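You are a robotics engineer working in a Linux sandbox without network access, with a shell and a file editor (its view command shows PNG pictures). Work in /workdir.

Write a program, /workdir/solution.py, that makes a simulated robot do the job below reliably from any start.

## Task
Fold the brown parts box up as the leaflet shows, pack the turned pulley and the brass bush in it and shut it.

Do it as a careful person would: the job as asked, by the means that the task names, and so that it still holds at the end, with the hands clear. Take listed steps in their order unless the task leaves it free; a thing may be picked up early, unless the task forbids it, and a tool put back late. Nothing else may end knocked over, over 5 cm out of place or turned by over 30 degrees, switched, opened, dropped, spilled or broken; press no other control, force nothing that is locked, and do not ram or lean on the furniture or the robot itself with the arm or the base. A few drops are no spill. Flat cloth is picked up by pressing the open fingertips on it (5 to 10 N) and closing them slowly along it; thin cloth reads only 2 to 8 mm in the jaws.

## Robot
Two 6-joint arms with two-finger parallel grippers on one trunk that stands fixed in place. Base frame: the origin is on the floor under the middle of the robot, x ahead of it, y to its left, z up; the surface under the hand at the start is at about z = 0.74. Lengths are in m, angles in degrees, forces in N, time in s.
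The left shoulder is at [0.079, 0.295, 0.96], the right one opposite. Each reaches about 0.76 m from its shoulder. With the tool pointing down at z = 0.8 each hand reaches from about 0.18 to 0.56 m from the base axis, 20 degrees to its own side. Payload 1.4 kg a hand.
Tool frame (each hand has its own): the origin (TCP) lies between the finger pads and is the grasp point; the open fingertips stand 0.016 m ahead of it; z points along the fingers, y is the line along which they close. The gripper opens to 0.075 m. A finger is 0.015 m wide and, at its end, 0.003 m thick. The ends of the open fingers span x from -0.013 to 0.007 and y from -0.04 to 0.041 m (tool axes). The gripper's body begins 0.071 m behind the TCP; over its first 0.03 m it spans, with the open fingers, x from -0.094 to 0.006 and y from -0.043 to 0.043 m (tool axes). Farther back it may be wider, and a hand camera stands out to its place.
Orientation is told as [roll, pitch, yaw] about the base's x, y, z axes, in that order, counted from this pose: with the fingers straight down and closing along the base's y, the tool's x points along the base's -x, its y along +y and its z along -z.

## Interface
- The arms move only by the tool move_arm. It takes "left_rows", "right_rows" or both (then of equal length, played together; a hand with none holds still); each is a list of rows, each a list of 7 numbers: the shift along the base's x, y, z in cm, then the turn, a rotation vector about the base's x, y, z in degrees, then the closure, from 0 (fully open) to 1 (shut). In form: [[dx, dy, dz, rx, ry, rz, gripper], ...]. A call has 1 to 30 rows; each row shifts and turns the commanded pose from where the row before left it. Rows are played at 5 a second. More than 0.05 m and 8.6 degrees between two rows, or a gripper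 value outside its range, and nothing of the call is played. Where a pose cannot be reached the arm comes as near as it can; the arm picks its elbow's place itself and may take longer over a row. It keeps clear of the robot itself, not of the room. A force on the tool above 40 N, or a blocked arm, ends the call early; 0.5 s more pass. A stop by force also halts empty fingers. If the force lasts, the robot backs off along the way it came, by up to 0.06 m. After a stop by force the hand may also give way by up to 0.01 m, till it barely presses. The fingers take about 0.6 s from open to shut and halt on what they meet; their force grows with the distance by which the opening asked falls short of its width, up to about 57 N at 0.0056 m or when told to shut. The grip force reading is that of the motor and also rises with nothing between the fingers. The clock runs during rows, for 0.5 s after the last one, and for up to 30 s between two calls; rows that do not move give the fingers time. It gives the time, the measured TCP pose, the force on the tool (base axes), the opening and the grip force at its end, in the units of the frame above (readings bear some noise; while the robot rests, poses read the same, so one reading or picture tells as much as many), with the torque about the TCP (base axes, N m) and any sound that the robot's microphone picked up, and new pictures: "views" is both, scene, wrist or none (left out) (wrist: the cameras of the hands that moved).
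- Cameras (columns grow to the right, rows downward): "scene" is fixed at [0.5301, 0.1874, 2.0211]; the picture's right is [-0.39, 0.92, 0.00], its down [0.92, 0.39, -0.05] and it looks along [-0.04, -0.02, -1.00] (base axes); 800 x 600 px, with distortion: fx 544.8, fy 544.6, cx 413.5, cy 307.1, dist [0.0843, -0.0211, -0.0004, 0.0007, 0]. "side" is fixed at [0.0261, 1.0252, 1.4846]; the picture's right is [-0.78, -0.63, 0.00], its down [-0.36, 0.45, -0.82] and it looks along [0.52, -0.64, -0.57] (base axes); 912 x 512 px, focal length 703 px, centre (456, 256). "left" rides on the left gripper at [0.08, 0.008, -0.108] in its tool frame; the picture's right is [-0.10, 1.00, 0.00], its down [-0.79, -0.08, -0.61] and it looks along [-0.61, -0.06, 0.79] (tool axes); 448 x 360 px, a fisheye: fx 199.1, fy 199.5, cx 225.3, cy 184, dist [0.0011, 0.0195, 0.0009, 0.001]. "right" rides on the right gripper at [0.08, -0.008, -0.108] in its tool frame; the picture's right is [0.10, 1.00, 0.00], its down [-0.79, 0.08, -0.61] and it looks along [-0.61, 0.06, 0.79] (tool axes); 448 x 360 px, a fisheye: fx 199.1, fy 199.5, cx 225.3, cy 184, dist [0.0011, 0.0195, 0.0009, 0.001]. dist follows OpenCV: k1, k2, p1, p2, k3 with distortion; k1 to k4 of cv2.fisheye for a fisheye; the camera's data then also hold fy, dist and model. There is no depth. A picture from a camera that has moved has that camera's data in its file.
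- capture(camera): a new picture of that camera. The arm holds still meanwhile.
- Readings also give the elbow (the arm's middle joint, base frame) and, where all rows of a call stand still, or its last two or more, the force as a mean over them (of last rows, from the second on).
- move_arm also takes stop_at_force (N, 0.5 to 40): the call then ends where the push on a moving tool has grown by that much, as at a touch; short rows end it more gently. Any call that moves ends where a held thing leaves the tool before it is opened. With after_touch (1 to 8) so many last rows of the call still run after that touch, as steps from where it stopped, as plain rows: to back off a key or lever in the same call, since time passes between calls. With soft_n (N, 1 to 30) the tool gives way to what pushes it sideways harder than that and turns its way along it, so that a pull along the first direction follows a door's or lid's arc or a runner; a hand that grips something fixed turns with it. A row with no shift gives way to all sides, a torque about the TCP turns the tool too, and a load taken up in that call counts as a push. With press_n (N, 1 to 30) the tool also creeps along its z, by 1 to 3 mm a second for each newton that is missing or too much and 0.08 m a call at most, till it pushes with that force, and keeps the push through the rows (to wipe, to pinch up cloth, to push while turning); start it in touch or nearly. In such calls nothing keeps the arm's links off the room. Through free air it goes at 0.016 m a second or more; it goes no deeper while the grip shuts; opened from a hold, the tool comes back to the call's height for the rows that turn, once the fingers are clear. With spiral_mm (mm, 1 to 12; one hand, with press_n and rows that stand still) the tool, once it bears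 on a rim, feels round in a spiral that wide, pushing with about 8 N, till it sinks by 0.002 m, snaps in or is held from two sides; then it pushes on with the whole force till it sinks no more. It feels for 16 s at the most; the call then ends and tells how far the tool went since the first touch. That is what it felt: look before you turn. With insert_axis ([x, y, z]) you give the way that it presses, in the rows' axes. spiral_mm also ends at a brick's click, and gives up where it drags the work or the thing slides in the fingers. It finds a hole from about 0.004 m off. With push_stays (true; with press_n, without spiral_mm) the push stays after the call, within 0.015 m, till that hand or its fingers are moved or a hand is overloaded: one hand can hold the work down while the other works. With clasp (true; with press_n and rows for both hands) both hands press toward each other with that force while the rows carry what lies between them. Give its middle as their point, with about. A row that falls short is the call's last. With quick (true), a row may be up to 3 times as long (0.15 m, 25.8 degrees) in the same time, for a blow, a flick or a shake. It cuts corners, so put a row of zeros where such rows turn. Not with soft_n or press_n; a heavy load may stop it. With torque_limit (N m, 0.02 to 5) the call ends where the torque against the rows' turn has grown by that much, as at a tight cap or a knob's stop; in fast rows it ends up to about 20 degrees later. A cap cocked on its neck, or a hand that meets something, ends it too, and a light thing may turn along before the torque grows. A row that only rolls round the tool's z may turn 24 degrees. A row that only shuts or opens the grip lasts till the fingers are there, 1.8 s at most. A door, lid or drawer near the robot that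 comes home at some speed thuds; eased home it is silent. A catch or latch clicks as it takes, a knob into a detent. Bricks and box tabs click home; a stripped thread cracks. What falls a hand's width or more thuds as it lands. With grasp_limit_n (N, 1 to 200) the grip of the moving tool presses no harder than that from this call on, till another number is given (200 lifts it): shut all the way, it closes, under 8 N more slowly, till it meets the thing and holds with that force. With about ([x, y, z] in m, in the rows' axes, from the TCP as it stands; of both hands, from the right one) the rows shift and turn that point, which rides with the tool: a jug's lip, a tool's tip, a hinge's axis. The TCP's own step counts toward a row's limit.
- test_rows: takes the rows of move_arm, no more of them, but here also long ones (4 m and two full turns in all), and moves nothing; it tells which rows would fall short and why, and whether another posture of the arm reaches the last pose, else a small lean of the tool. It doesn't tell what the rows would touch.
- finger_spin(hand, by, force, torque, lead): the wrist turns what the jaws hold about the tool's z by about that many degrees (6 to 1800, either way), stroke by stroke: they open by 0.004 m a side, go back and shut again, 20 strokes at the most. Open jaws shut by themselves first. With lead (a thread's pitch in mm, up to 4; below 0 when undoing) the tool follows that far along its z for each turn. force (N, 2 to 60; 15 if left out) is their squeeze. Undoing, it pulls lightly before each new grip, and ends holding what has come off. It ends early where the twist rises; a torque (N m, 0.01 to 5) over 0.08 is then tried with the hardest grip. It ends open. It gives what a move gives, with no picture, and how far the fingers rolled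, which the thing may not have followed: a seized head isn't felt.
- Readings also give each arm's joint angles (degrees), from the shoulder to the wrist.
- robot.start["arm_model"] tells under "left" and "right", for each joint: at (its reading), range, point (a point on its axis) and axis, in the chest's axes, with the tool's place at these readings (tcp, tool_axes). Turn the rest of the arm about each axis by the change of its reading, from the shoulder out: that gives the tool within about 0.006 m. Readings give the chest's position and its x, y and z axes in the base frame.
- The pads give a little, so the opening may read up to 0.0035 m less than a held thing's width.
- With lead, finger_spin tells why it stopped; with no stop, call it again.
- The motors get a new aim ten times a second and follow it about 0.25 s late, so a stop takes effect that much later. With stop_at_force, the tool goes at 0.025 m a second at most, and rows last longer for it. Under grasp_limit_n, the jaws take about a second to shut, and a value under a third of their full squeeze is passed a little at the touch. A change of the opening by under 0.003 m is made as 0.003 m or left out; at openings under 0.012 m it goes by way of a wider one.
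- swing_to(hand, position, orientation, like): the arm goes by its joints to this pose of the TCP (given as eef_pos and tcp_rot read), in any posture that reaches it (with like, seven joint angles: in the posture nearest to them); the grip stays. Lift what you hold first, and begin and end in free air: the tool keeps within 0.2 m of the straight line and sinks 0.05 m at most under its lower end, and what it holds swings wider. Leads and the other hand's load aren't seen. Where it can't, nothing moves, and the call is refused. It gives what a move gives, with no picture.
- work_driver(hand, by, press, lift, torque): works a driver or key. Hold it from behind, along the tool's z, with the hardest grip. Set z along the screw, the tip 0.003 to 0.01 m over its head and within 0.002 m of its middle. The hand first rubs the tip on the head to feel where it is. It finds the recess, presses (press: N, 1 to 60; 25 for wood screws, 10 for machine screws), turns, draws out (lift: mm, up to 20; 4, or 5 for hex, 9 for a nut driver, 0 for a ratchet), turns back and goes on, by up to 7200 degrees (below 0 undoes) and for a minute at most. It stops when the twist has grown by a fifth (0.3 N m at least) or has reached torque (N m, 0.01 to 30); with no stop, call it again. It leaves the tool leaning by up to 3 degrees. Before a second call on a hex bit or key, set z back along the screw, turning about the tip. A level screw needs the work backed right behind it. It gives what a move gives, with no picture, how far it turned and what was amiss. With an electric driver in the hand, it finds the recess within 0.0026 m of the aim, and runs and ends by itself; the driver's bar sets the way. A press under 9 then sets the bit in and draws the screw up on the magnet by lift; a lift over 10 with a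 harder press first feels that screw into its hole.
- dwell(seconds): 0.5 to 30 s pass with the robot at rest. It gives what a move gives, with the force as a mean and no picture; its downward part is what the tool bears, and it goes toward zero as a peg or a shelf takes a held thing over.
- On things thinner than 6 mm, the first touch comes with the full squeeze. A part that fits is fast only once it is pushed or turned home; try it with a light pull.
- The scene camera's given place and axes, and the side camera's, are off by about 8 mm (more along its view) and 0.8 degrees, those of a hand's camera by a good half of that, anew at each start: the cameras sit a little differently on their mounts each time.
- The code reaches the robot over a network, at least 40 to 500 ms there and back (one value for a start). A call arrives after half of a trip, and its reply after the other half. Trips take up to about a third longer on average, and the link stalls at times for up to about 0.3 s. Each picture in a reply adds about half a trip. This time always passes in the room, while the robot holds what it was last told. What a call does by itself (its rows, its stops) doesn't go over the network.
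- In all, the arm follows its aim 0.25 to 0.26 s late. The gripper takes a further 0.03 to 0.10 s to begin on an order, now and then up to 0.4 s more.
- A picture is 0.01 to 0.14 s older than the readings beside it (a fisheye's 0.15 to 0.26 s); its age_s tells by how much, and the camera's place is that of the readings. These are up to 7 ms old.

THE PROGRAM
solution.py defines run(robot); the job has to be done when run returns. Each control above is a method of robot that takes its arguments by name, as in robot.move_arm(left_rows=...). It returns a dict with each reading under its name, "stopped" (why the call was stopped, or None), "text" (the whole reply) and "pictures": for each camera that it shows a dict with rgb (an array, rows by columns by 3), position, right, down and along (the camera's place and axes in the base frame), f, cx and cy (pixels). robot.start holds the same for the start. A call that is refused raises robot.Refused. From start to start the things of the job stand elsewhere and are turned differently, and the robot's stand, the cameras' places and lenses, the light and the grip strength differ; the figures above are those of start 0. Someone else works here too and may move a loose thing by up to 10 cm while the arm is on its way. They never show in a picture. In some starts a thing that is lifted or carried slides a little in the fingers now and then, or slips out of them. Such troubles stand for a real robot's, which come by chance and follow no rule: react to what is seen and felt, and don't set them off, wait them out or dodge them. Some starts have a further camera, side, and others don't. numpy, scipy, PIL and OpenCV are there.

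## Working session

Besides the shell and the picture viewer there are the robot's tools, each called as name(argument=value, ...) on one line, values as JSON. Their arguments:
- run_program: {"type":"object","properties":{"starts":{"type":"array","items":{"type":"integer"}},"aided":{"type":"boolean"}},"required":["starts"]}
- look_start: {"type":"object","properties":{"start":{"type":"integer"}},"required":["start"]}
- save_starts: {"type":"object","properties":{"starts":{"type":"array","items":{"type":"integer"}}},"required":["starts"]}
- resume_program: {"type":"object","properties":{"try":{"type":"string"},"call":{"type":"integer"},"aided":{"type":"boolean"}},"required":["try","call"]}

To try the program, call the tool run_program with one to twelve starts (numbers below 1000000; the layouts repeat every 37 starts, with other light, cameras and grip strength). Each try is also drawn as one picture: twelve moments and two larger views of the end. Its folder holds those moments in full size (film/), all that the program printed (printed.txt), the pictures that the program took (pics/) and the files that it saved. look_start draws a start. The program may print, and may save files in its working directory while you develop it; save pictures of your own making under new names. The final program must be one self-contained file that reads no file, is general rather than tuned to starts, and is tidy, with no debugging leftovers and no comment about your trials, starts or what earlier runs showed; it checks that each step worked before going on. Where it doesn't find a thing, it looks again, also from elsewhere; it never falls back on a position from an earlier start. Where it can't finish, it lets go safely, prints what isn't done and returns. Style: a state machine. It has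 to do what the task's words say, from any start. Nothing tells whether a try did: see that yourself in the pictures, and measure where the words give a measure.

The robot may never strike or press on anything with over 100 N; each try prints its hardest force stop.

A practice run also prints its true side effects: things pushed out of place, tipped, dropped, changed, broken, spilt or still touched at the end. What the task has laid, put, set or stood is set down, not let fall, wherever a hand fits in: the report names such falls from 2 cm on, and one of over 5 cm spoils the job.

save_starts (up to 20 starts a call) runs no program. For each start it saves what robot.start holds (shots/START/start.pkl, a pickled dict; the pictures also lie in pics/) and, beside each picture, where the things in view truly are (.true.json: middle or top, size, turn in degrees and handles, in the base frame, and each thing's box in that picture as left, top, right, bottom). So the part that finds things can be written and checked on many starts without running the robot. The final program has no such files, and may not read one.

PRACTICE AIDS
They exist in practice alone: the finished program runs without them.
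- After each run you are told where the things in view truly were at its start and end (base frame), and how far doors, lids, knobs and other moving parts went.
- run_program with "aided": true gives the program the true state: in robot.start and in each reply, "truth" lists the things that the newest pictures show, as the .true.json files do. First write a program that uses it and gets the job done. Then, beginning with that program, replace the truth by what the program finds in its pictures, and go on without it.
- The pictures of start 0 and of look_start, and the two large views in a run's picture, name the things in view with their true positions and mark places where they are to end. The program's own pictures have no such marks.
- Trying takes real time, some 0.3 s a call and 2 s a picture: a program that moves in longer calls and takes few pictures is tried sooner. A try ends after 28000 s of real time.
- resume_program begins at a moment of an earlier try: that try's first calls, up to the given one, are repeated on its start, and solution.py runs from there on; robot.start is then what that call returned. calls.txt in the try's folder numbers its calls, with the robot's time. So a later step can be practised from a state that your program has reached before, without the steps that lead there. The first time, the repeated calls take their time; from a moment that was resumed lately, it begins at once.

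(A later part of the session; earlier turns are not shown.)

```bash
cd /workdir; cat src/j_job.py
```

```text
# ---------------------------------------------------------------- the job

class Job(Hands):
    """A state machine: each state does one step, checks it and names the next state. After a setback the hands
    back off and the state begins again from what is seen."""

    TRIES = 6
    AFTER_SETBACK = dict.fromkeys(('shut', 'press', 'reopen'), 'check_lid')
    GOALS = {'survey': 'the box is not folded, the parts are not packed and the box is not shut',
             'pack': 'the parts are not both packed and the box is not shut',
             'check_lid': 'the box is not shut'}
    CALIBRATION = ((0, 0, 130, 0, 0, 0), (-40, 40, 90, -15, 50, 15), (-40, -40, 70, 20, 70, -15), (30, 0, 60, 25, -20, 25),
                   (0, 50, 60, -10, -70, -25), (-60, -40, 60, 15, -50, 0), (0, 0, 60, 30, 0, -25))

    def __init__(self, robot):
        super().__init__(robot)
        self.views = [View(robot.start['pictures'][hand], self.arms[hand]) for hand in HANDS]
        self.tries, self.undone = Counter(), self.GOALS['survey']

    def run(self, state='survey'):
        while state != 'done':
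            self.undone = self.GOALS.get(state, self.undone)
            self.tries[state] += 1
            if self.tries[state] > self.TRIES:
                print(f'Stopped at the step "{state}": {self.undone}.')
                return
            try:
                state = self.enter(state)
            except (Setback, self.rig.robot.Refused) as setback:
                print(f'{state}: {setback}')
                self.back_off()
                if isinstance(setback, NoWay) and self.station and self.tries[state] > 1:
                    self.planner.shun(self.station, self.box.place)
                state = self.AFTER_SETBACK.get(state, state)
        print('The box is folded, packed and shut.')

    def enter(self, state):
        return getattr(self, state)()

    def back_off(self):
        """Lets go of everything and takes the hands out of the way."""
        for hand, arm in self.arms.items():
            if self.rig.carrying and hand == 'right' and arm.opening > 20:
                with suppress(Setback):
                    pose = arm.measured()
                    self.rig.move(hand, [raised(pose, 4 - pose.at[2], opening=0, step=5)], stop_at_force=8)
        self.rig.carrying = False
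        for hand, arm in self.arms.items():
            with suppress(Setback):
                pose = arm.measured()
                opening = pose.opening + 14 if arm.aim.opening < pose.opening - .8 else pose.opening
                self.rig.move(hand, [pose._replace(opening=min(opening, FULL_OPENING))], rest=3, grasp_limit_n=200)
        low = [hand for hand, arm in self.arms.items() if arm.aimed().at[2] < 160]
        for step, waiting in (self.withdraw, low), (self.rig.resync, list(HANDS)), (self.park, list(HANDS)):
            for hand in HANDS * 2:
                if hand in waiting:
                    with suppress(Setback):
                        step(hand)
                        waiting.remove(hand)

    # -------- getting ready

    def survey(self):
        """Looks at the table from high up and finds the flat blank."""
        def lookout(arm, heading, radius):
            return outward(arm, vec(*arm.root[:2], 290) + about_z(heading)[:, 0] * radius, 16, opening=0)

        for hand, arm in self.arms.items():
            self.rig.move(hand, [lookout(arm, azimuth(arm, arm.aimed().at), 260)])
        for heading, radius in (20, 200), (-35, 220):
            for side, (hand, arm) in zip((1, -1), self.arms.items()):
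                self.rig.fly(hand, lookout(arm, side * heading, radius), 3)
                self.views.append(self.view(hand))
        for self.box.place in self.box.search(self.views + [View(self.rig.picture('scene'))]):
            if sum(self.box.locate(view.refresh(), calibrate=True) for view in self.views[::-1]) >= 2:
                self.room.draw([view.refresh() for view in self.views], self.box.place)
                return 'calibrate'
        self.box.place = None
        raise Setback('the flat blank is nowhere to be seen')

    def study_blank(self, rounds):
        """Looks at the flat blank in many postures, from which the arms' errors follow."""
        for hand in HANDS:
            side = 1 if hand == 'left' else -1
            self.park(other(hand))
            for x, y, z, tilt, spin, lean in rounds:
                at = vec(*self.box.place[:2]) + (x, side * (y + 30), z)
                with suppress(NoWay):
                    self.fly(hand, self.viewpoint(hand, at, (tilt, tilt + 12), side * spin, side * lean), 3)
                    self.views.append(self.view(hand))
                    self.box.locate(self.views[-1], calibrate=True)
            if self.box.lessons[hand] < 3:
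                raise Setback(f'the {hand} camera does not see the blank well')

    def calibrate(self):
        self.study_blank(self.CALIBRATION[:4])
        self.room.draw([view.refresh() for view in self.views], self.box.place)
        self.planner = Planner(self.rig, self.room)
        return 'clear'

    def clear(self):
        """Finds the parts and sets them down where the folding won't sweep them away."""
        for part in PARTS:
            seen = (self.spot_part(view, part, vec(400, -120), 280) for view in self.views[::-1] if view.arm.hand == 'right')
            if part.name not in self.parts and (at := next((at for at in seen if at is not None), None)) is not None:
                self.parts[part.name] = at
        area = self.planner.work_area(self.box.place)
        for part in PARTS:
            at = self.parts[part.name] if part.name in self.parts else self.find(part)
            if area.query(at)[0] < 60 or self.planner.reach('right', at, PACKING_TILT) < 10:
                self.put_aside(part, area)
        return 'place'

    def place(self):
        self.park('right')
        self.look('left')
        self.bring_to('sides')
        self.study_blank(self.CALIBRATION[1:])
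        return 'sides'

    # -------- the leaflet's steps

    def sides(self):
        for hand, fold in SIDES.items():
            if self.box.angles[fold.name] < 81:
                self.bring_to('sides')
                if self.fold_over(hand, fold) < 81:
                    raise Setback(f'the {fold.name} does not stand')
                self.box.angles.update({f'{hand} {end} ear': -20 for end in END_NAME.values()})
        return 'ears'

    def ears(self):
        for ear in EARS:
            name = ear_name(*ear)
            if self.box.angles[name] < EAR_IN:
                self.bring_to(name)
                if self.turn_ear(*ear) < EAR_IN - 15:
                    raise Setback(f'the {name} has sprung back')
        self.park(*HANDS)
        return 'front_wall'

    def front_angles(self):
        """The angles of the front wall, and of the inner wall against it."""
        wall, top, inner = (self.box.angles[name] for name in ROLLED)
        return wall, top + inner

    def look_at_front(self):
        guesses = [dict(zip(ROLLED, (wall, min(bend, 45), max(bend - 45, 0))))
                   for wall in range(0, 90, 10) for bend in range(0, 130, 15)]
        self.look('right', guesses + [ROLLED], vec(-70, -110, 150))
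        return self.front_angles()

    def front_wall(self):
        """Lifts the front wall and the inner wall off the table, so that the jaws get round them."""
        self.bring_to('front')
        self.park('right')
        self.hold('left', INNER_WALL.holder, INNER_WALL.holding)
        if self.front_angles()[1] < 25:
            self.approach('right', INNER_WALL.beyond(10, 0))
            self.poke('right', INNER_WALL, INNER_WALL.end, INNER_WALL.thrust, 4)
            self.box.angles['wall top'] = 41
            if self.look_at_front()[1] < 25:
                raise Setback('the inner wall is still flat')
        wall = self.front_angles()[0]
        if wall < 35:
            fold = FRONT_WALL
            self.fly('right', self.above('right', in_world(self.box.place, FRONT_START), 88))
            self.go('right', FRONT_START, rest=1)
            if wall < 10:
                self.go('right', *CURL, rest=1)
                self.rig.wait(5)
            self.go('right', fold.beyond(25, 15, fold.lean, step=10), fold.beyond(15, 2, fold.lean), rest=1)
            self.go('right', fold.beyond(0, 2, fold.lean),
                    *(fold.push(angle, 14) for angle in np.linspace(14, fold.end, 10)), rest=1)
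            self.rig.wait(8)
            self.go('right', fold.push(70, 14, 0), fold.push(55, 14, 0), fold.push(45, 14, 0, 15), fold.beyond(30, 45, fold.lean))
            self.box.angles['front wall'] = springs_back_to(86)
            if self.look_at_front()[0] < 35:
                raise Setback('the front wall does not stay up')
        self.withdraw('left')
        return 'roll'

    def roll(self):
        """Rolls the inner wall over the ears and presses its tabs into their slots."""
        self.bring_to('front')
        self.hold('left', ROLL_HOLDER)
        if self.box.angles['front wall'] < 80:
            entry = roll(35, 20, 30, 55, load=0)
            self.fly('right', in_world(self.box.place, shifted(entry, 0, -20, 70)))
            self.go('right', entry._replace(step=15), rest=1)
            for pose in ROLL:
                self.go('right', pose)
            self.go('right', astride(28, 28, 3), astride(20, 33, 2), astride(9, 36), rest=1)
            self.box.angles.update(ROLLED)
        else:
            self.approach('right', astride(9, 36), 80)
        seated = any(self.seat_tabs() for _ in range(3))
        self.go('right', astride(90, 24)._replace(step=15))
        self.let_go('left')
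        if self.look_at_front()[0] < 80 or not seated:
            raise Setback('the tabs have not clicked home')
        self.box.angles.update(ROLLED)
        return 'wings'

    def seat_tabs(self):
        """A hard pinch drags the tabs to their slots; a light one lets the rear pad take the inner wall down."""
        self.rig.heard = ''
        for opening in 30, 26, 22, 18, 14, 8, 0:
            self.go('right', astride(9, opening), rest=3)
        self.press_down((8, 18))
        self.go('right', astride(22, 24), rest=1)
        self.go('right', astride(22, 0), rest=5, grasp_limit_n=10)
        self.press_down((5, 10, 14, 18, 22) if self.arms['right'].opening < 12 else ())
        return 'click' in self.rig.heard

    def press_down(self, forces):
        """Pushes the pinched wall down till both tabs click, and opens the jaws."""
        for force in forces:
            if self.rig.heard.count('click') < 2 and self.tip('right')[2] > 6:
                self.go('right', astride(self.tip('right')[2] - 2, 0, force=-force * Z), rest=2)
        height = self.tip('right')[2]
        self.go('right', astride(height, 0), rest=1)
        self.go('right', astride(height, 24), rest=2, grasp_limit_n=200)

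    def wings(self):
        """The lid's wings and flap are creased while the lid still lies on the table, which backs them."""
        for hand, fold in WINGS.items():
            if self.box.angles[fold.name] < 86:
                self.bring_to('wings')
                if self.fold_over(hand, fold) < 86:
                    raise Setback(f'the {fold.name} does not stand')
        return 'flap'

    def flap(self):
        self.bring_to('lid')
        if self.fold_over('left', FLAP) < 40:
            raise Setback('the flap does not stand')
        return 'back_wall'

    def look_at_lid(self):
        """The angles of the back wall and the lid."""
        guesses = [{**guess, 'flap': flap} for guess in between({'back wall': (0, 96), 'lid': (0, 96)}, 8)
                   for flap in (28, 52, 88)]
        self.look('left', guesses, vec(-120, 80, 200))
        return self.box.angles['back wall'], self.box.angles['lid']

    def hold_wall_top(self):
        self.park('left')
        self.hold('right', TOP_HOLDER, vec(0, 6, -22), 60)

    def lift_lid(self):
        """Lifts the lid and the back wall by the flap, till they stay high enough to be pushed from behind."""
        wall, lid, flap = (self.box.angles[name] for name in ('back wall', 'lid', 'flap'))
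        self.approach('left', flap_pinch(wall, flap, 30, 50, lid), 50)
        self.go('left', flap_pinch(wall, flap, 30, 50, lid), flap_pinch(wall, flap, 30, 0, lid))
        self.pinch_card('left', flap_pinch(wall, flap, 0, 0, lid))
        lifts = [flap_pinch(max(angle, wall + lid / 2), flap, 0) for angle in (10, 20, 26, 35, 43, 50, 55, 60)]
        lifts = [pose for pose in lifts if self.reaches('left', pose)]
        self.go('left', *lifts, rest=1)
        self.rig.wait(6)
        self.go('left', *lifts[:1:-1])
        self.go('left', flap_pinch(26, flap, 30))
        self.go('left', flap_pinch(26, flap, 30, 50))
        self.box.angles.update({'back wall': 18, 'lid': 0})

    def raise_back_wall(self):
        """Pushes the lid from behind till the back wall stands."""
        if self.box.angles['back wall'] < 25:
            self.lift_lid()
        wall, lid = self.box.angles['back wall'], max(0, self.box.angles['lid'])
        entry = lid_push(wall - 8, lid, gap=5)
        self.fly('left', in_world(self.box.place, shifted(entry, 0, 60, max(0, 80 - entry.at[2]))))
        self.go('left', shifted(entry, 0, 55, 0), entry, rest=1)
        self.go('left', *(lid_push(angle, lid, .7) for angle in sweep(wall, WALL_UP, 10)), rest=1)
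        return lid

    def back_wall(self):
        if self.tries['back_wall'] > 1:
            self.look_at_lid()
        self.bring_to('lid')
        self.hold_wall_top()
        lid = self.raise_back_wall()
        self.rig.wait(6)
        self.go('left', *(lid_push(angle, lid) for angle in (80, 70, 60, 50)), lid_push(45, lid, gap=25))
        self.box.angles['back wall'] = 42
        self.withdraw('left')
        self.let_go('right')
        if self.look_at_lid()[0] < 30:
            raise Setback('the back wall does not stay up')
        return 'pack'

    def pack(self):
        """Sets the parts down in the box. One that has slipped into it is taken up again if the fingers fit."""
        self.box.foreign = .2
        for part in PARTS:
            if part.name not in self.packed:
                self.bring_to('lid')
                self.park('left')
                self.look('right')
                at = self.find(part)
                if not self.inside(at) and self.planner.reach('right', at, PACKING_TILT) < 5:
                    self.put_aside(part, cKDTree(self.box.points() * (1, 1, 0)))
                if not self.inside(at) or self.grip_in_box(part):
                    tilt, start = self.pick(part, (PACKING_TILT, 5, 22))
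                    slot = -part.slot if any(taken @ part.slot > 0 for taken in self.packed.values()) else part.slot
                    self.set_down(part, start, in_world(self.box.place, part_in_box(part, slot, tilt)), 80)
                    if not self.inside(self.find(part)):
                        raise Setback(f'the {part.name} is not in the box')
                self.packed[part.name] = self.in_box(self.parts.pop(part.name))
        return 'check_lid'

    def check_lid(self):
        """Sees how far the lid is shut and names what is left to do."""
        self.park('right')
        wall, lid = self.look_at_lid()
        if wall + lid < 170:
            return 'press' if wall + lid > 140 else 'reopen' if lid > 20 else 'shut'
        self.park('left')
        return 'done'

    def shut(self):
        """The left hand brings the lid over and then backs the box; the right one tucks the flap in."""
        self.bring_to('lid')
        self.hold_wall_top()
        lid = self.raise_back_wall()
        self.box.angles.update({'back wall': 60, 'lid': 45})
        if self.tries['shut'] > 1:  # a lid that has been creased before gives way, unless it is pushed near its hinge
            self.go('left', *(lid_push(WALL_UP, lid, 1.5, lower=lower) for lower in (0, 80)), rest=1)
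            self.rig.wait(8)
            self.go('left', *(lid_push(WALL_UP, angle, 1.5, lower=lower) for angle, lower in ((20, 78), (28, 40))))
            lid = 34
        self.go('left', *(lid_push(WALL_UP, angle, 1.5) for angle in np.linspace(lid, 46, 6)), rest=1)
        self.go('left', lid_push(WALL_UP, 38, .5), rest=1)
        if self.tip('left')[2] > lid_push(WALL_UP, 38).at[2] + 5:
            raise Setback('the wings have caught on the ears')
        self.go('right', TOP_HOLDER, shifted(TOP_HOLDER, 0, -4, 5), OFF_THE_TOP)
        self.go('left', *(lid_push(90, angle, 1.5) for angle in (48, 55, 60)), rest=3)
        self.box.angles.update({'back wall': 88, 'lid': 58})
        before = self.box.place
        self.box.locate(self.view('right'), between({'lid': (48, 68), 'flap': (24, 64)}))
        if distance(self.box.place, before) > 25:
            raise Setback('the box has slid away')
        flap = self.box.angles['flap']
        self.go('right', BEFORE_TUCK, Tuck(55, flap).front_only(38, 58, 20),
                Tuck(55, flap).front_only(38, 58), Tuck(55, max(68, flap + 8)).front_only(38, 58), rest=1)
        self.go('left', lid_push(90, 60, gap=20), lid_push(90, 60)._replace(at=vec(0, 100, 125)),
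                BACKSTOP._replace(at=vec(0, 100, 70)), BACKSTOP._replace(at=vec(0, 85, 14), step=20))
        stop = self.come_down('left', in_world(self.box.place, BACKSTOP), 9)
        self.rig.move('left', [raised(stop, 7), stop._replace(step=4), stop._replace(force=-15 * Z)], rest=1)
        self.tuck()
        self.go('left', BACKSTOP._replace(at=vec(0, 88, 2)), BACKSTOP._replace(at=vec(0, 135, 50)))
        self.rig.wait(8)
        self.withdraw('right')
        self.box.angles.update({'back wall': 89, 'lid': 91, 'flap': 88})
        return 'check_lid'

    def tuck(self):
        correction = np.zeros(3)
        bending = [Tuck(lid, flap).front_only(lean, opening) for lid, flap, lean, opening in (
            (54, 72, 36, 58), (53, 80, 32, 54), (52, 90, 28, 50), (52, 100, 25, 46), (53, 110, 24, 42))]
        lowering = [[Tuck(*angles).both() for angles in stage]
                    for stage in ([(55, 116)], [(59, 116), (63, 116)], [(66, 115), (70, 112)])]
        entering = [[Tuck(72, 108).both()]] + [[Tuck(lid, 90).rear_only(lean, opening, vec(0, *force))] for lid, lean, opening, force in (
            (73, 28, 41, (2, -2)), (75, 22, 43, (1, -3)), (77, 16, 46, (0, -3)), (79, 10, 48, (0, -3)))]
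        for number, stage in enumerate([bending, *lowering, *entering]):
            self.go('right', *(pose._replace(at=pose.at + correction) for pose in stage), rest=1)
            lag = stage[-1].at - self.tip('right')
            if number <= len(lowering):
                correction += np.clip(lag * (0, .5, .5), -3, 3)
        if lag[2] < -6:
            raise Setback('the flap has not gone in')
        self.go('right', *(Tuck(lid, 90).rear_only(lean, opening, -force * Z) for lid, lean, opening, force in (
            (84, 4, 43, 3), (90, 0, 42, 4), (90, 0, 42, 7))), rest=2)

    def press(self):
        """Presses down a lid whose flap is in."""
        self.park('left')
        self.hold('right', ON_THE_LID, -7 * Z)
        self.rig.wait(8)
        self.withdraw('right')
        return 'check_lid'

    def reopen(self):
        """A lid that has been down is too slack for tucking. Laid flat again, it gets its spring back."""
        self.bring_to('lid')
        self.park('left')
        self.approach('right', LAYING_BACK[0], 60)
        self.go('right', *LAYING_BACK, rest=1)
        self.rig.wait(10)
        self.box.angles.update({'back wall': 7, 'lid': 7})
        self.let_go('right')
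        if sum(self.look_at_lid()) > 35:
            raise Setback('the lid does not lie flat')
        self.fold_over('left', FLAP)
        return 'check_lid'


def run(robot):
    Job(robot).run()
```

```bash
cd /workdir; cat src/h_hands.py
```

```text
# ---------------------------------------------------------------- looking and handling

class Hands:
    """What the robot can do at the box and with the parts."""

    def __init__(self, robot):
        self.room = Room()
        self.rig = Rig(robot, self.room)
        self.arms = self.rig.arms
        self.box = Tracker(self.arms)
        self.planner = self.station = None
        self.parts, self.packed, self.near_misses, self.futile = {}, {}, Counter(), []

    def go(self, hand, *poses, **options):
        self.rig.move(hand, [in_world(self.box.place, pose) for pose in poses], **options)

    def in_box(self, at):
        return (at - vec(*self.box.place[:2])) @ about_z(self.box.place[2])

    def reaches(self, hand, pose):
        return self.rig.margin_of(hand, in_world(self.box.place, pose)) > -4

    def tip(self, hand, point=TIP):
        return self.in_box(self.arms[hand].measured(point).at)

    def view(self, hand):
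        return View(self.rig.picture(hand), self.arms[hand], View.AHEAD[self.room.on_table(View.AHEAD) > 10])

    def fly(self, hand, pose, rest=0):
        self.mind_the_box()
        self.rig.fly(hand, pose, rest)

    def park(self, *hands):
        self.mind_the_box()
        for hand in hands:
            self.rig.park(hand)

    def mind_the_box(self):
        if self.box.place is not None:
            self.rig.clutter = np.vstack([self.box.points(), *(at + 20 * Z for at in self.parts.values())])

    def viewpoint(self, hand, at, tilts=(0, 15, 30), spin=0, lean=0):
        """The pose nearest to a world point that the hand can take."""
        arm = self.arms[hand]
        for near in sorted(at + grid(span(160, 32), span(224, 32), [0]), key=lambda near: norm(near - at)):
            for tilt in tilts:
                pose = outward(arm, near, tilt, spin, lean, 0)
                if self.rig.margin_of(hand, pose) > 15 and self.rig.apart(hand, pose) > 30:
                    return pose
        raise NoWay(f'the {hand} hand has no room to look')

    def look(self, hand, guesses=({},), at=vec(0, 30, 150)):
        """Finds the box from above a point of it, else from other places, else anywhere on the table."""
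        views = []
        for shift in (0, 0, 0), (-60, 0, 50), (0, 0, 110):
            target = placed(self.box.place, [at])[0] + shift
            self.fly(hand, self.viewpoint(hand, np.maximum(target, (0, -np.inf, self.box.points()[:, 2].max() + 50))), 3)
            views.append(self.view(hand))
            if self.box.locate(views[-1], guesses):
                return
        last = self.box.place
        for self.box.place in self.box.search(views + [View(self.rig.picture('scene'))]):
            if any(self.box.locate(view, guesses) for view in views):
                return
        self.box.place = last
        raise Setback('the box does not show as expected')

    def above(self, hand, pose, height):
        """A world pose raised by a height, or by less where the arm's reach ends."""
        heights = np.linspace(height, .6 * height, 5)
        return raised(pose, max(heights, key=lambda z: min(self.rig.margin_of(hand, raised(pose, z)), 3)))

    def approach(self, hand, pose, height=100, guesses=({},)):
        """Goes above a pose at the box and makes sure that the box is still in its place, unless it is being held."""
        before = self.box.place
        pose = self.above(hand, in_world(before, pose), height)
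        self.fly(hand, pose, 3)
        if not self.box.locate(self.view(hand), guesses) and self.tip(other(hand))[2] > WALL_TOP + 10:
            self.look(hand)
            self.fly(hand, pose)
        if distance(self.box.place, before) > 25:
            raise Setback('the box has been moved')

    def hold(self, hand, pose, force=-18 * Z, height=100, guesses=({},)):
        self.approach(hand, pose, height, guesses)
        self.go(hand, raised(pose, 10, step=20), pose._replace(step=5), pose._replace(force=force), rest=1)
        if norm((self.tip(hand) - pose.at) * (.5, .5, 1)) > 14:
            raise Setback(f'the {hand} hand has no hold on the box')

    def come_down(self, hand, pose, height):
        """Stops above a world pose, and gives the pose to aim at in order to arrive there."""
        above = raised(pose, height, step=12)
        self.rig.move(hand, [above], rest=1)
        return shifted(pose, *np.clip(above.at - self.arms[hand].measured(pose.point).at, -5, 5) * (1, 1, 0))

    def withdraw(self, hand, length=70):
        """Takes the force off and draws the fingers back the way they point, or up if there is no room for that."""
        pose = self.arms[hand].aimed()
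        ends = (pose._replace(at=pose.at + length * way, step=15) for way in (-pose.turn[:, 2], Z))
        self.rig.move(hand, [pose, max(ends, key=lambda end: min(self.rig.margin_of(hand, end), -8))])

    def let_go(self, hand):
        self.withdraw(hand)
        self.park(hand)

    # -------- moving the box

    def push_blank(self, goal):
        before = self.box.place
        (hand, tilt, spin), way, after = self.planner.push(before, goal, list(self.parts.values()), self.futile)
        poses = [outward(self.arms[hand], at, tilt, spin, opening=0)._replace(force=-2.5 * Z, step=10) for at in way]
        self.park(other(hand))
        self.fly(hand, self.above(hand, poses[0], 100), 3)
        if self.box.locate(self.view(hand), calibrate=True) and distance(self.box.place, before) > 12:
            return
        self.futile.append(way[0])
        self.rig.move(hand, [raised(poses[0], 12, step=20), raised(poses[0], 0, step=5), *poses], rest=1)
        course = (way[-1] - way[-2]) / norm(way[-1] - way[-2])
        lag = np.clip((way[-1] - self.arms[hand].measured().at) @ course, 0, 25)
        if self.rig.margin_of(hand, farther := shifted(poses[-1], *lag * course)) > 5 < lag:
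            self.rig.move(hand, [farther], rest=1)
        back = shifted(poses[-1], *-8 * course)
        self.rig.move(hand, [raised(back, 0), self.above(hand, back, 50)])
        self.box.place, self.box.anchor = after, None
        self.look(hand)
        if distance(self.box.place, before) > .4 * distance(after, before):
            self.futile.clear()

    def carry_box(self, goal):
        hand, sx, flip, places = self.planner.carry(self.box.place, goal)
        self.park(other(hand))
        self.approach(hand, wall_pinch(sx, flip, 40), 80)
        self.go(hand, wall_pinch(sx, flip, 40))
        self.pinch_card(hand, wall_pinch(sx, flip))
        self.rig.move(hand, [in_world(place, wall_pinch(sx, flip, lift=1)) for place in places[1:]], rest=2)
        self.box.place = places[-1]
        self.go(hand, wall_pinch(sx, flip, 25))
        self.rig.move(hand, [self.above(hand, in_world(self.box.place, wall_pinch(sx, flip, 25)), 60)])
        self.look(hand)

    def pinch_card(self, hand, pose):
        self.go(hand, pose, rest=3)
        if not 1 < self.arms[hand].opening < 4.5:
            raise Setback(f'the {hand} hand has missed the card')

    def bring_to(self, station):
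        """Pushes the flat blank, or carries the box by a side, to where both hands can do a stage's work."""
        self.station = None
        for _ in range(14):
            if self.planner.suits(station, self.box.place, self.near_misses[station]):
                self.station = station
                return
            self.near_misses[station] += distance(self.box.place, self.planner.places[station]) < 70
            walled = all(self.box.angles[fold.name] > 70 for fold in SIDES.values())
            (self.carry_box if walled else self.push_blank)(self.planner.places[station])
        raise Setback('the box does not get to its place')

    # -------- folding

    def poke(self, hand, fold, top, push, grow=0):
        """Lifts a flat panel by its cut edge till the crease keeps it a little off the table."""
        self.go(hand, fold.beyond(11, 12, step=20), fold.beyond(7, 0), fold.beyond(7, 0, force=-3 * Z),
                fold.beyond(0, 0, force=-3 * Z - 2 * fold.out), fold.beyond(0, 0, force=-4 * Z - push * fold.out))
        lead = reached = 0
        for goal in top / 2, top * .8, *[top] * 5:
            poses = [fold.poke(angle, np.interp(angle, [33, 48], [push, 7]), min(1.5, angle / 15) + lead, grow)
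                     for angle in sweep(reached, goal, 4)[1:]]
            self.go(hand, *poses, rest=1)
            at = self.tip(hand, poses[-1].point)
            radius, angle = fold.polar(at)
            if radius < fold.length - 15:
                self.go(hand, fold.pose(at + 2 * Z, fold.POKE_LEAN), fold.beyond(25, at[2] + 2, step=12))
                return False
            if angle > top - 2:
                break
            lead, reached = lead + .08 * (goal - angle), goal
        self.rig.wait(4)
        self.go(hand, fold.poke(top, 3, 0, grow), fold.poke(.75 * top, 2, 0, grow), fold.poke(.5 * top, 1, 0, grow),
                fold.beyond(25, .7 * fold.length * sin(top), step=12))
        return angle > top - 10

    def fold_over(self, hand, fold):
        """Folds a panel from where it is far enough over to spring back to its place, and looks at the result."""
        start = self.box.angles[fold.name]
        self.park(hand)
        self.hold(other(hand), fold.holder, fold.holding)
        loose, self.box.angles = self.box.angles, {**self.box.angles, 'back wall': 0, 'lid': 0}
        if start < 25:
            self.approach(hand, fold.beyond(10, 0))
            any(self.poke(hand, fold, 33, fold.thrust + more) for more in (0, 2, 4))
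            self.go(hand, fold.beyond(9, 7, fold.lean, step=10), fold.beyond(7, 0, fold.lean, -3 * Z), rest=1)
            start, error = 9, Z * np.clip(self.tip(hand, fold.push(0).point)[2] - .3, -3, 3)
            entry = [fold.beyond(6, 1, fold.lean), fold.push(start, load=0)]
        else:
            entry, error = [fold.push(start, load=0, gap=15)], 0
            self.approach(hand, entry[0], 60)
        angles = np.r_[np.arange(start, 40, 6), np.arange(max(start, 40), fold.end, 8), fold.end]
        self.go(hand, *(pose._replace(at=pose.at + error) for pose in entry + [fold.push(angle, start) for angle in angles]),
                rest=1)
        self.rig.wait(8)
        self.go(hand, *(fold.push(angle, load=0) for angle in np.linspace(fold.end, .6 * fold.end - 14, 6)))
        self.box.angles = {**loose, fold.name: springs_back_to(fold.end)}
        self.withdraw(hand)
        self.withdraw(other(hand))
        watcher = other(hand) if fold.end > 120 else hand
        self.park(other(watcher))
        self.look(watcher, between({fold.name: (0, 112)}), fold.hinge - 70 * fold.out + 150 * Z)
        return self.box.angles[fold.name]

    def turn_ear(self, sx, sy):
        """Pinches an ear and turns it past its place, with a new grip if the wrist's range ends; looks at the result."""
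        hand, name, holder = SIDE_NAME[sx], ear_name(sx, sy), ear_holder(sx, sy)
        guesses = between({name: (-40, 104)}, 8)
        self.park(hand)
        self.hold(other(hand), holder, -8 * Z, guesses=guesses)
        while (start := self.box.angles[name]) < EAR_IN:
            angles = sweep(start, 148 if sy > 0 else 140, 4)
            counts = {flip: np.cumprod([self.reaches(hand, ear_pinch(sx, sy, angle, flip)) for angle in angles]).sum()
                      for flip in (1, -1)}
            flip = max(counts, key=counts.get)
            end = angles[max(counts[flip] - 1, 0)]
            rest = springs_back_to(end)
            if rest < start + 5:
                raise Setback(f'the {hand} hand cannot turn the {name}')
            self.approach(hand, ear_pinch(sx, sy, start, flip, 45), 75)
            self.go(hand, ear_pinch(sx, sy, start, flip, 45))
            self.go(other(hand), holder._replace(force=-18 * Z))
            self.pinch_card(hand, ear_pinch(sx, sy, start, flip))
            self.go(hand, *(ear_pinch(sx, sy, angle, flip) for angle in sweep(start, end, 7)), rest=1)
            self.rig.wait(8)
            self.box.angles[name] = rest
            self.go(hand, *(ear_pinch(sx, sy, angle, flip) for angle in sweep(end, rest, 7)),
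                    ear_pinch(sx, sy, rest, flip, side=92))
            self.go(hand, ear_pinch(sx, sy, rest, flip, 25, side=90))
            self.go(other(hand), holder)
            self.go(hand, ear_pinch(sx, sy, rest, flip, 25, 50, side=90))
        self.withdraw(other(hand))
        self.park(hand)
        self.approach(other(hand), holder, guesses=guesses)
        return self.box.angles[name]

    # -------- the parts

    def spot_part(self, view, part, middle, reach):
        """The part's place if it shows clearly in this view."""
        def allowed(points):
            return (self.room.on_table(points) > 5) & (self.room.from_leaflet(points) > 30)

        at, clarity = find_part(view, part, middle, reach, allowed)
        return at if clarity > .37 else None

    def find(self, part):
        """Looks for a part where it was last seen, then over the table's right half and the box."""
        spots = [self.parts[part.name]] if part.name in self.parts else []
        self.park('left')
        for at in spots + [vec(350, -250), vec(520, -200), vec(400, 0), vec(280, -100)]:
            self.fly('right', self.viewpoint('right', at + Z * max(150, self.box.points()[:, 2].max() + 40)), 3)
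            found = self.spot_part(self.view('right'), part, at, 170)
            if found is not None:
                self.parts[part.name] = found
                return found
        self.parts.pop(part.name, None)
        raise Setback(f'the {part.name} is nowhere to be seen')

    def inside(self, at):
        return bool(np.all(abs(self.in_box(at)[:2]) < (75, 45)))

    def grip_in_box(self, part):
        """The pose, if there is one, in which the fingers fit between a part, the walls and the other part."""
        at, opening = self.in_box(self.parts[part.name]), part.flange + 10
        for heading, room in (0, 54 - abs(at[1] - 2)), (90, 88 - abs(at[0])):
            pose = part_in_box(part, at, heading=heading)._replace(opening=opening)
            tips = at + np.outer((-.5, .5), pose.turn[:, 1] * opening)
            if room > opening / 2 + 17 and all(norm(tips - taken).min() > 36 for taken in self.packed.values()):
                return in_world(self.box.place, pose)
        return None

    def grip_for(self, part, tilts):
        """The first tilt with which the open fingers reach a part, and the pose that is clearest of other things."""
        at = self.parts[part.name]
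        if self.inside(at) and (pose := self.grip_in_box(part)):
            return PACKING_TILT, pose
        others = np.vstack([self.box.points(), *(place for name, place in self.parts.items() if name != part.name)])
        for tilt in tilts:
            turns = [pointing(azimuth(self.arms['right'], at) + spin, tilt=tilt) for spin in (0, 25, -25, 50, -50, 80, -80)]
            poses = [Pose(at + vec(*5 * turn[:2, 2], part.grip), turn, FULL_OPENING, step=8) for turn in turns]
            poses = [pose for pose in poses if min(self.rig.margin_of('right', raised(pose, z)) for z in (0, 60)) > 5]
            if poses:
                return tilt, max(poses, key=lambda pose: min(45, *(
                    norm(others - pose.at - y * pose.turn[:, 1]).min() for y in (-42, 42))))
        raise Setback(f'the {part.name} is out of reach')

    def pick(self, part, tilts):
        self.find(part)
        for _ in range(4):
            tilt, pose = self.grip_for(part, tilts)
            self.fly('right', raised(pose, 60), 3)
            found = self.spot_part(self.view('right'), part, pose.at, 130)
            if found is not None and norm(found - self.parts[part.name]) < 9:
                break
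            self.find(part)
        else:
            raise Setback(f'the {part.name} does not stay in its place')
        pose = self.come_down('right', pose, 20)
        self.rig.move('right', [pose], rest=1)
        self.rig.move('right', [pose._replace(opening=0)], rest=4, grasp_limit_n=20)
        self.rig.move('right', [pose._replace(opening=0)], rest=1, grasp_limit_n=200)
        if abs(self.arms['right'].opening - part.width) > 5 and abs(self.arms['right'].opening - part.flange) > 3:
            raise Setback(f'the fingers have missed the {part.name}')
        self.rig.carrying = True
        del self.parts[part.name]
        return tilt, pose._replace(opening=0)

    def set_down(self, part, start, end, height):
        """Carries the held part from one world pose to another at a height, and lets it go there."""
        arm = self.arms['right']
        self.rig.move('right', [raised(start, height, step=15)])
        self.rig.move('right', [raised(end, height + start.at[2] - end.at[2], step=25)], rest=1)
        if arm.opening < part.width - 8:
            raise Dropped(f'the {part.name} has slipped out of the fingers')
        end = self.come_down('right', end, 15)
        self.rig.move('right', [end._replace(force=-1.5 * Z, step=4)], rest=1)
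        self.rig.carrying = False
        opening = arm.opening + 12
        self.rig.move('right', [end._replace(opening=opening)], rest=2)
        self.rig.move('right', [raised(end, height, opening=opening, step=15)])
        self.parts[part.name] = end.at * (1, 1, 0)

    def put_aside(self, part, area):
        tilt, start = self.pick(part, (PACKING_TILT, 5, 25, -10, 35, -20, -28, 42, 48))
        spot = self.planner.spot(area, start.at, tilt, self.parts.values())
        self.set_down(part, start, outward(self.arms['right'], spot + part.grip * Z, tilt, opening=0), 30)
```

```bash
cd /workdir; cat src/f_poses.py
```

```text
# ---------------------------------------------------------------- poses at the box, in the box frame

SIDE_NAME = {-1: 'left', 1: 'right'}
END_NAME = {-1: 'front', 1: 'back'}
EARS = (1, -1), (1, 1), (-1, -1), (-1, 1)
WALL_UP, EAR_IN, WALL_TOP, WALL_MIDDLE = 88, 76, 61, -57.5


def pressing(x, y, turn, z=CARD):
    return Pose(vec(x, y, z), turn, 0)


def jaws(front, lean, opening, force=NO_FORCE, step=8):
    """Jaws that open along Y and point toward +Y by `lean`, with the front finger's tip at a point."""
    return Pose(front + vec(0, cos(lean), sin(lean)) * opening / 2, pointing(0, lean, Y), opening, force, step)


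def pinch(name, point, along, angles, flip, opening=0, step=15):
    """The pads on both faces of a panel, at a point and pointing in a direction given on the flat blank."""
    R, shift = panel_frame(name, angles)
    y, z = flip * R[:, 2], R @ along
    return Pose(R @ vec(*point, CARD / 2) + shift, np.column_stack([cross(y, z), y, z]), opening, step=step)


def ear_name(sx, sy):
    return f'{SIDE_NAME[sx]} {END_NAME[sy]} ear'


def ear_pinch(sx, sy, angle, flip, opening=0, lift=0, side=WALL_UP):
    name = ear_name(sx, sy)
    return pinch(name, (sx * (127 + lift), sy * 96.3), -sx * X, {name: angle, PANELS[name].parent: side}, flip, opening)


def ear_holder(sx, sy):
    return pressing(-55 * sx, 12 - 124 * sy, pointing(90 - 90 * sx, tilt=20))


def wall_pinch(sx, flip, opening=0, lift=0):
    name = SIDE_NAME[sx] + ' side'
    return pinch(name, (sx * (128 + lift), 0), -sx * X, {name: 90}, flip, opening)


def flap_pinch(back_wall, flap, opening, out=0, lid=0):
    angles = {'back wall': back_wall, 'lid': lid, 'flap': min(flap, 120 - back_wall - lid)}
    along = vec(sin(8), -cos(8))
    return pinch('flap', (vec(22, 263) - out * along)[:2], along, angles, -1, opening, 12)


def lid_push(back_wall, lid, force=0., gap=0, lower=0):
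    """Shut fingers behind the lid, near its far end or lower down."""
    angles, turn = {'back wall': back_wall, 'lid': lid}, pointing(0, 38 + .15 * lid, -Y)
    _, along, across = panel_frame('lid', angles)[0].T
    inward = -turn[:, 2] if back_wall + lid < 52 else along
    at = folded('lid', vec(0, 232.5), angles) - (21 + .15 * lid + lower) * inward - (2 + gap) * across
    drag = along * np.interp(back_wall, [30, 70], [2, 0]) * (force > 0)
    return Pose(np.maximum(at, (-np.inf, -np.inf, 13)), turn, 0, across * force - drag, 14)


class Fold:
    """Poses of one fingertip that raises a panel lying on the table about its hinge."""

    POKE_LEAN = 9

    def __init__(self, name, length, heading, holder, end, lean=25, tilt=0, jam=0, hinge=None, opening=37.6, crease=150,
                 thrust=9):
        self.opening, self.crease, self.thrust = opening, crease, thrust
        self.name, self.length, self.heading, self.holder, self.end = name, length, heading, holder, end
        self.lean, self.tilt, self.jam, self.out = lean, tilt, jam, PANELS[name].out
        self.holding = 3 * self.out - 25 * Z
        self.hinge = vec(*PANELS[name].hinge[:2]) if hinge is None else hinge

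    def ray(self, angle):
        return self.out * cos(angle) + Z * sin(angle)

    def polar(self, at):
        return np.hypot((at - self.hinge) @ self.out, at[2]), atan2(at[2], (at - self.hinge) @ self.out)

    def pose(self, at, lean, force=NO_FORCE, step=8, tilt=0):
        turn = pointing(self.heading, lean, -self.out, tilt)
        return Pose(at, turn, self.opening, force, step, pad_point(turn, self.out, self.opening))

    def beyond(self, distance, height, lean=POKE_LEAN, force=NO_FORCE, step=5):
        return self.pose(self.hinge + self.out * (self.length + distance) + Z * height, lean, force, step)

    def poke(self, angle, push, lift, grow=0):
        """The pad pressed against the cut edge, which it takes along by friction."""
        at = self.hinge + self.ray(angle) * (self.length + grow * angle / 60)
        lean = self.POKE_LEAN - .4 * max(0, angle - 30)
        return self.pose(at, lean, lift * self.ray(angle + 90) - push * self.ray(angle), 6)

    def push(self, angle, start=9, load=1, gap=0):
        """The fingertip under the raised edge, then behind the panel."""
        along, across = self.ray(angle), self.ray(angle + 90)
        under = max(0, self.length * sin(min(start, 14)) - 1) / cos(self.lean)
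        depth = np.interp(angle, [40, 80], [under, max(under, 12)])
        clear = CARD / 2 + gap + 3 * max(0, sin(angle - 90 + self.lean))
        at = self.hinge + Z * CARD / 2 + along * self.length - across * clear - depth * self.ray(max(angle, 90 - self.lean))
        bending = self.crease * np.radians(.4 * angle + 8) / (self.length - depth) * np.clip((angle - start) / 15, 0, 1)
        force = across * (bending + self.jam * max(0, angle - 131)) - along * np.interp(angle, [40, 70, 100], [5, 2, 0])
        return self.pose(at, self.lean, load * force, 8, self.tilt * np.interp(angle, [40, 100], [0, 1]))

    def key_poses(self):
        return [self.beyond(12, 0), self.beyond(8, 0, self.lean), self.push(90), self.push(self.end)]


SIDES = {SIDE_NAME[sx]: Fold(SIDE_NAME[sx] + ' side', 58.2, 90, pressing(-46 * sx, 0, pointing(90, 17, sx * X)), 150,
                             jam=.5) for sx in (-1, 1)}
WINGS = {SIDE_NAME[sx]: Fold(SIDE_NAME[sx] + ' wing', 49.8, 90, pressing(-25 * sx, 180, pointing(90, 28, sx * X, 15)), 162,
                             lean=28, tilt=15) for sx in (-1, 1)}
FLAP = Fold('flap', 50, 0, pressing(0, 152, pointing(0, 25, Y)), 103, thrust=14)
INNER_WALL = Fold('inner wall', 60.6, 0, pressing(-19, 12, pointing(0, 15, -Y)), 85, hinge=vec(0, -123), thrust=11)
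FRONT_WALL = Fold('front wall', 60, 0, INNER_WALL.holder, 86, lean=38, opening=0, crease=300)
FRONT_START = FRONT_WALL.beyond(65, 12, FRONT_WALL.lean, step=20)
ROLL_HOLDER = pressing(-25, 100, pointing(0, 15, -Y))
TOP_HOLDER = pressing(0, WALL_MIDDLE, pointing(0, 38, Y), WALL_TOP)
OFF_THE_TOP = TOP_HOLDER._replace(at=vec(0, -160, 70))
BEFORE_TUCK = Pose(vec(0, -117, 148), TOP_HOLDER.turn, 58, step=25)
BACKSTOP = pressing(0, 62, pointing(0, 26, -Y), 0)
ON_THE_LID = pressing(0, -25, pointing(0), WALL_TOP + CARD)
LAYING_BACK = [Pose(vec(-22, y, z), pointing(0, lean, Y), 0, -force * Z, 8) for y, z, lean, force in (
    (-20, 85, 38, 0), (85, 72, 38, 0), (112, 55, 34, 0), (140, 32, 30, 0), (160, 12, 25, 0), (165, CARD, 25, 8))]


# Shut fingers under the inner wall that lift the front wall off the table with it.
CURL = [FRONT_WALL.pose(vec(0, y, z), FRONT_WALL.lean, vec(0, 3, 1) * load)
        for y, z, load in ((-132, 10, 0), (-127, 23, .5), (-122, 35, 1), (-116, 44, 1))]


def roll(front_wall, bend, lean, opening=None, load=1):
    """Jaws astride the front wall: the rear finger rolls the inner wall over, the front one backs the wall."""
    angles = {'front wall': front_wall, 'wall top': bend / 2, 'inner wall': bend / 2}
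    rear = folded('inner wall', vec(10, -161.4), angles)
    opening = opening or min(70, (rear[1] + 64.5) / cos(lean))
    force = panel_frame('inner wall', angles)[0][:, 2] * min(4, bend / 15 + 1) * load
    return jaws(rear - vec(0, cos(lean), sin(lean)) * opening, lean, opening, force, 6)


ROLL = [roll(*row) for row in (
    (50, 35, 30, 55), (60, 48, 30, 55), (68, 62, 30, 55), (74, 76, 30, 55), (80, 88, 30, 55),
    (85, 100, 30), (88, 112, 28), (90, 125, 24), (90, 140, 20), (90, 152, 14), (90, 162, 9), (90, 170, 5))]


def astride(height, opening, lean=0, force=NO_FORCE):
    """Jaws round the rolled front wall, the front finger against its outside."""
    return Pose(vec(10, -63.5 + max(opening, 11) / 2, height), pointing(0, lean, Y), opening, force, 4)


class Tuck:
    """Open jaws astride the flap's crease: the front tip bends the flap in, the rear one brings the lid down."""

    FLAP_ARM, LID_ARM, LID_LENGTH, LID_TORQUE = 30, 78, 113, 70

    def __init__(self, lid, flap):
        angles, give = {'back wall': 89, 'lid': lid, 'flap': flap}, vec(0, 2)
        self.front = folded('flap', vec(0, 232.5 + self.FLAP_ARM), angles) + give
        self.rear = folded('lid', vec(0, 119.6 + self.LID_ARM), angles) + give
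        _, self.along_flap, across_flap = panel_frame('flap', angles)[0].T
        self.across_lid, self.flap = panel_frame('lid', angles)[0][:, 2], flap
        push = np.interp(flap, [55, 70, 95, 120], [0, 55, 95, 105]) / self.FLAP_ARM
        self.on_flap = across_flap * push
        self.lacking = self.LID_TORQUE - push * (self.FLAP_ARM + self.LID_LENGTH * cos(flap))
        self.across_flap = across_flap

    def front_only(self, lean, opening, gap=0):
        force = self.on_flap + self.along_flap * self.lacking / (self.LID_LENGTH * sin(self.flap))
        return jaws(self.front - gap * self.across_flap, lean, opening, force * (gap == 0))

    def both(self):
        line = self.rear - self.front
        force = self.on_flap + self.across_lid * self.lacking / self.LID_ARM
        return jaws(self.front, atan2(line[2], line[1]), norm(line), force)

    def rear_only(self, lean, opening, force):
        return jaws(self.rear - vec(0, cos(lean), sin(lean)) * opening, lean, opening, force)


def part_in_box(part, at, tilt=PACKING_TILT, heading=0):
    return Pose(at + Z * (CARD + part.grip), pointing(heading, tilt=tilt), step=8)
```

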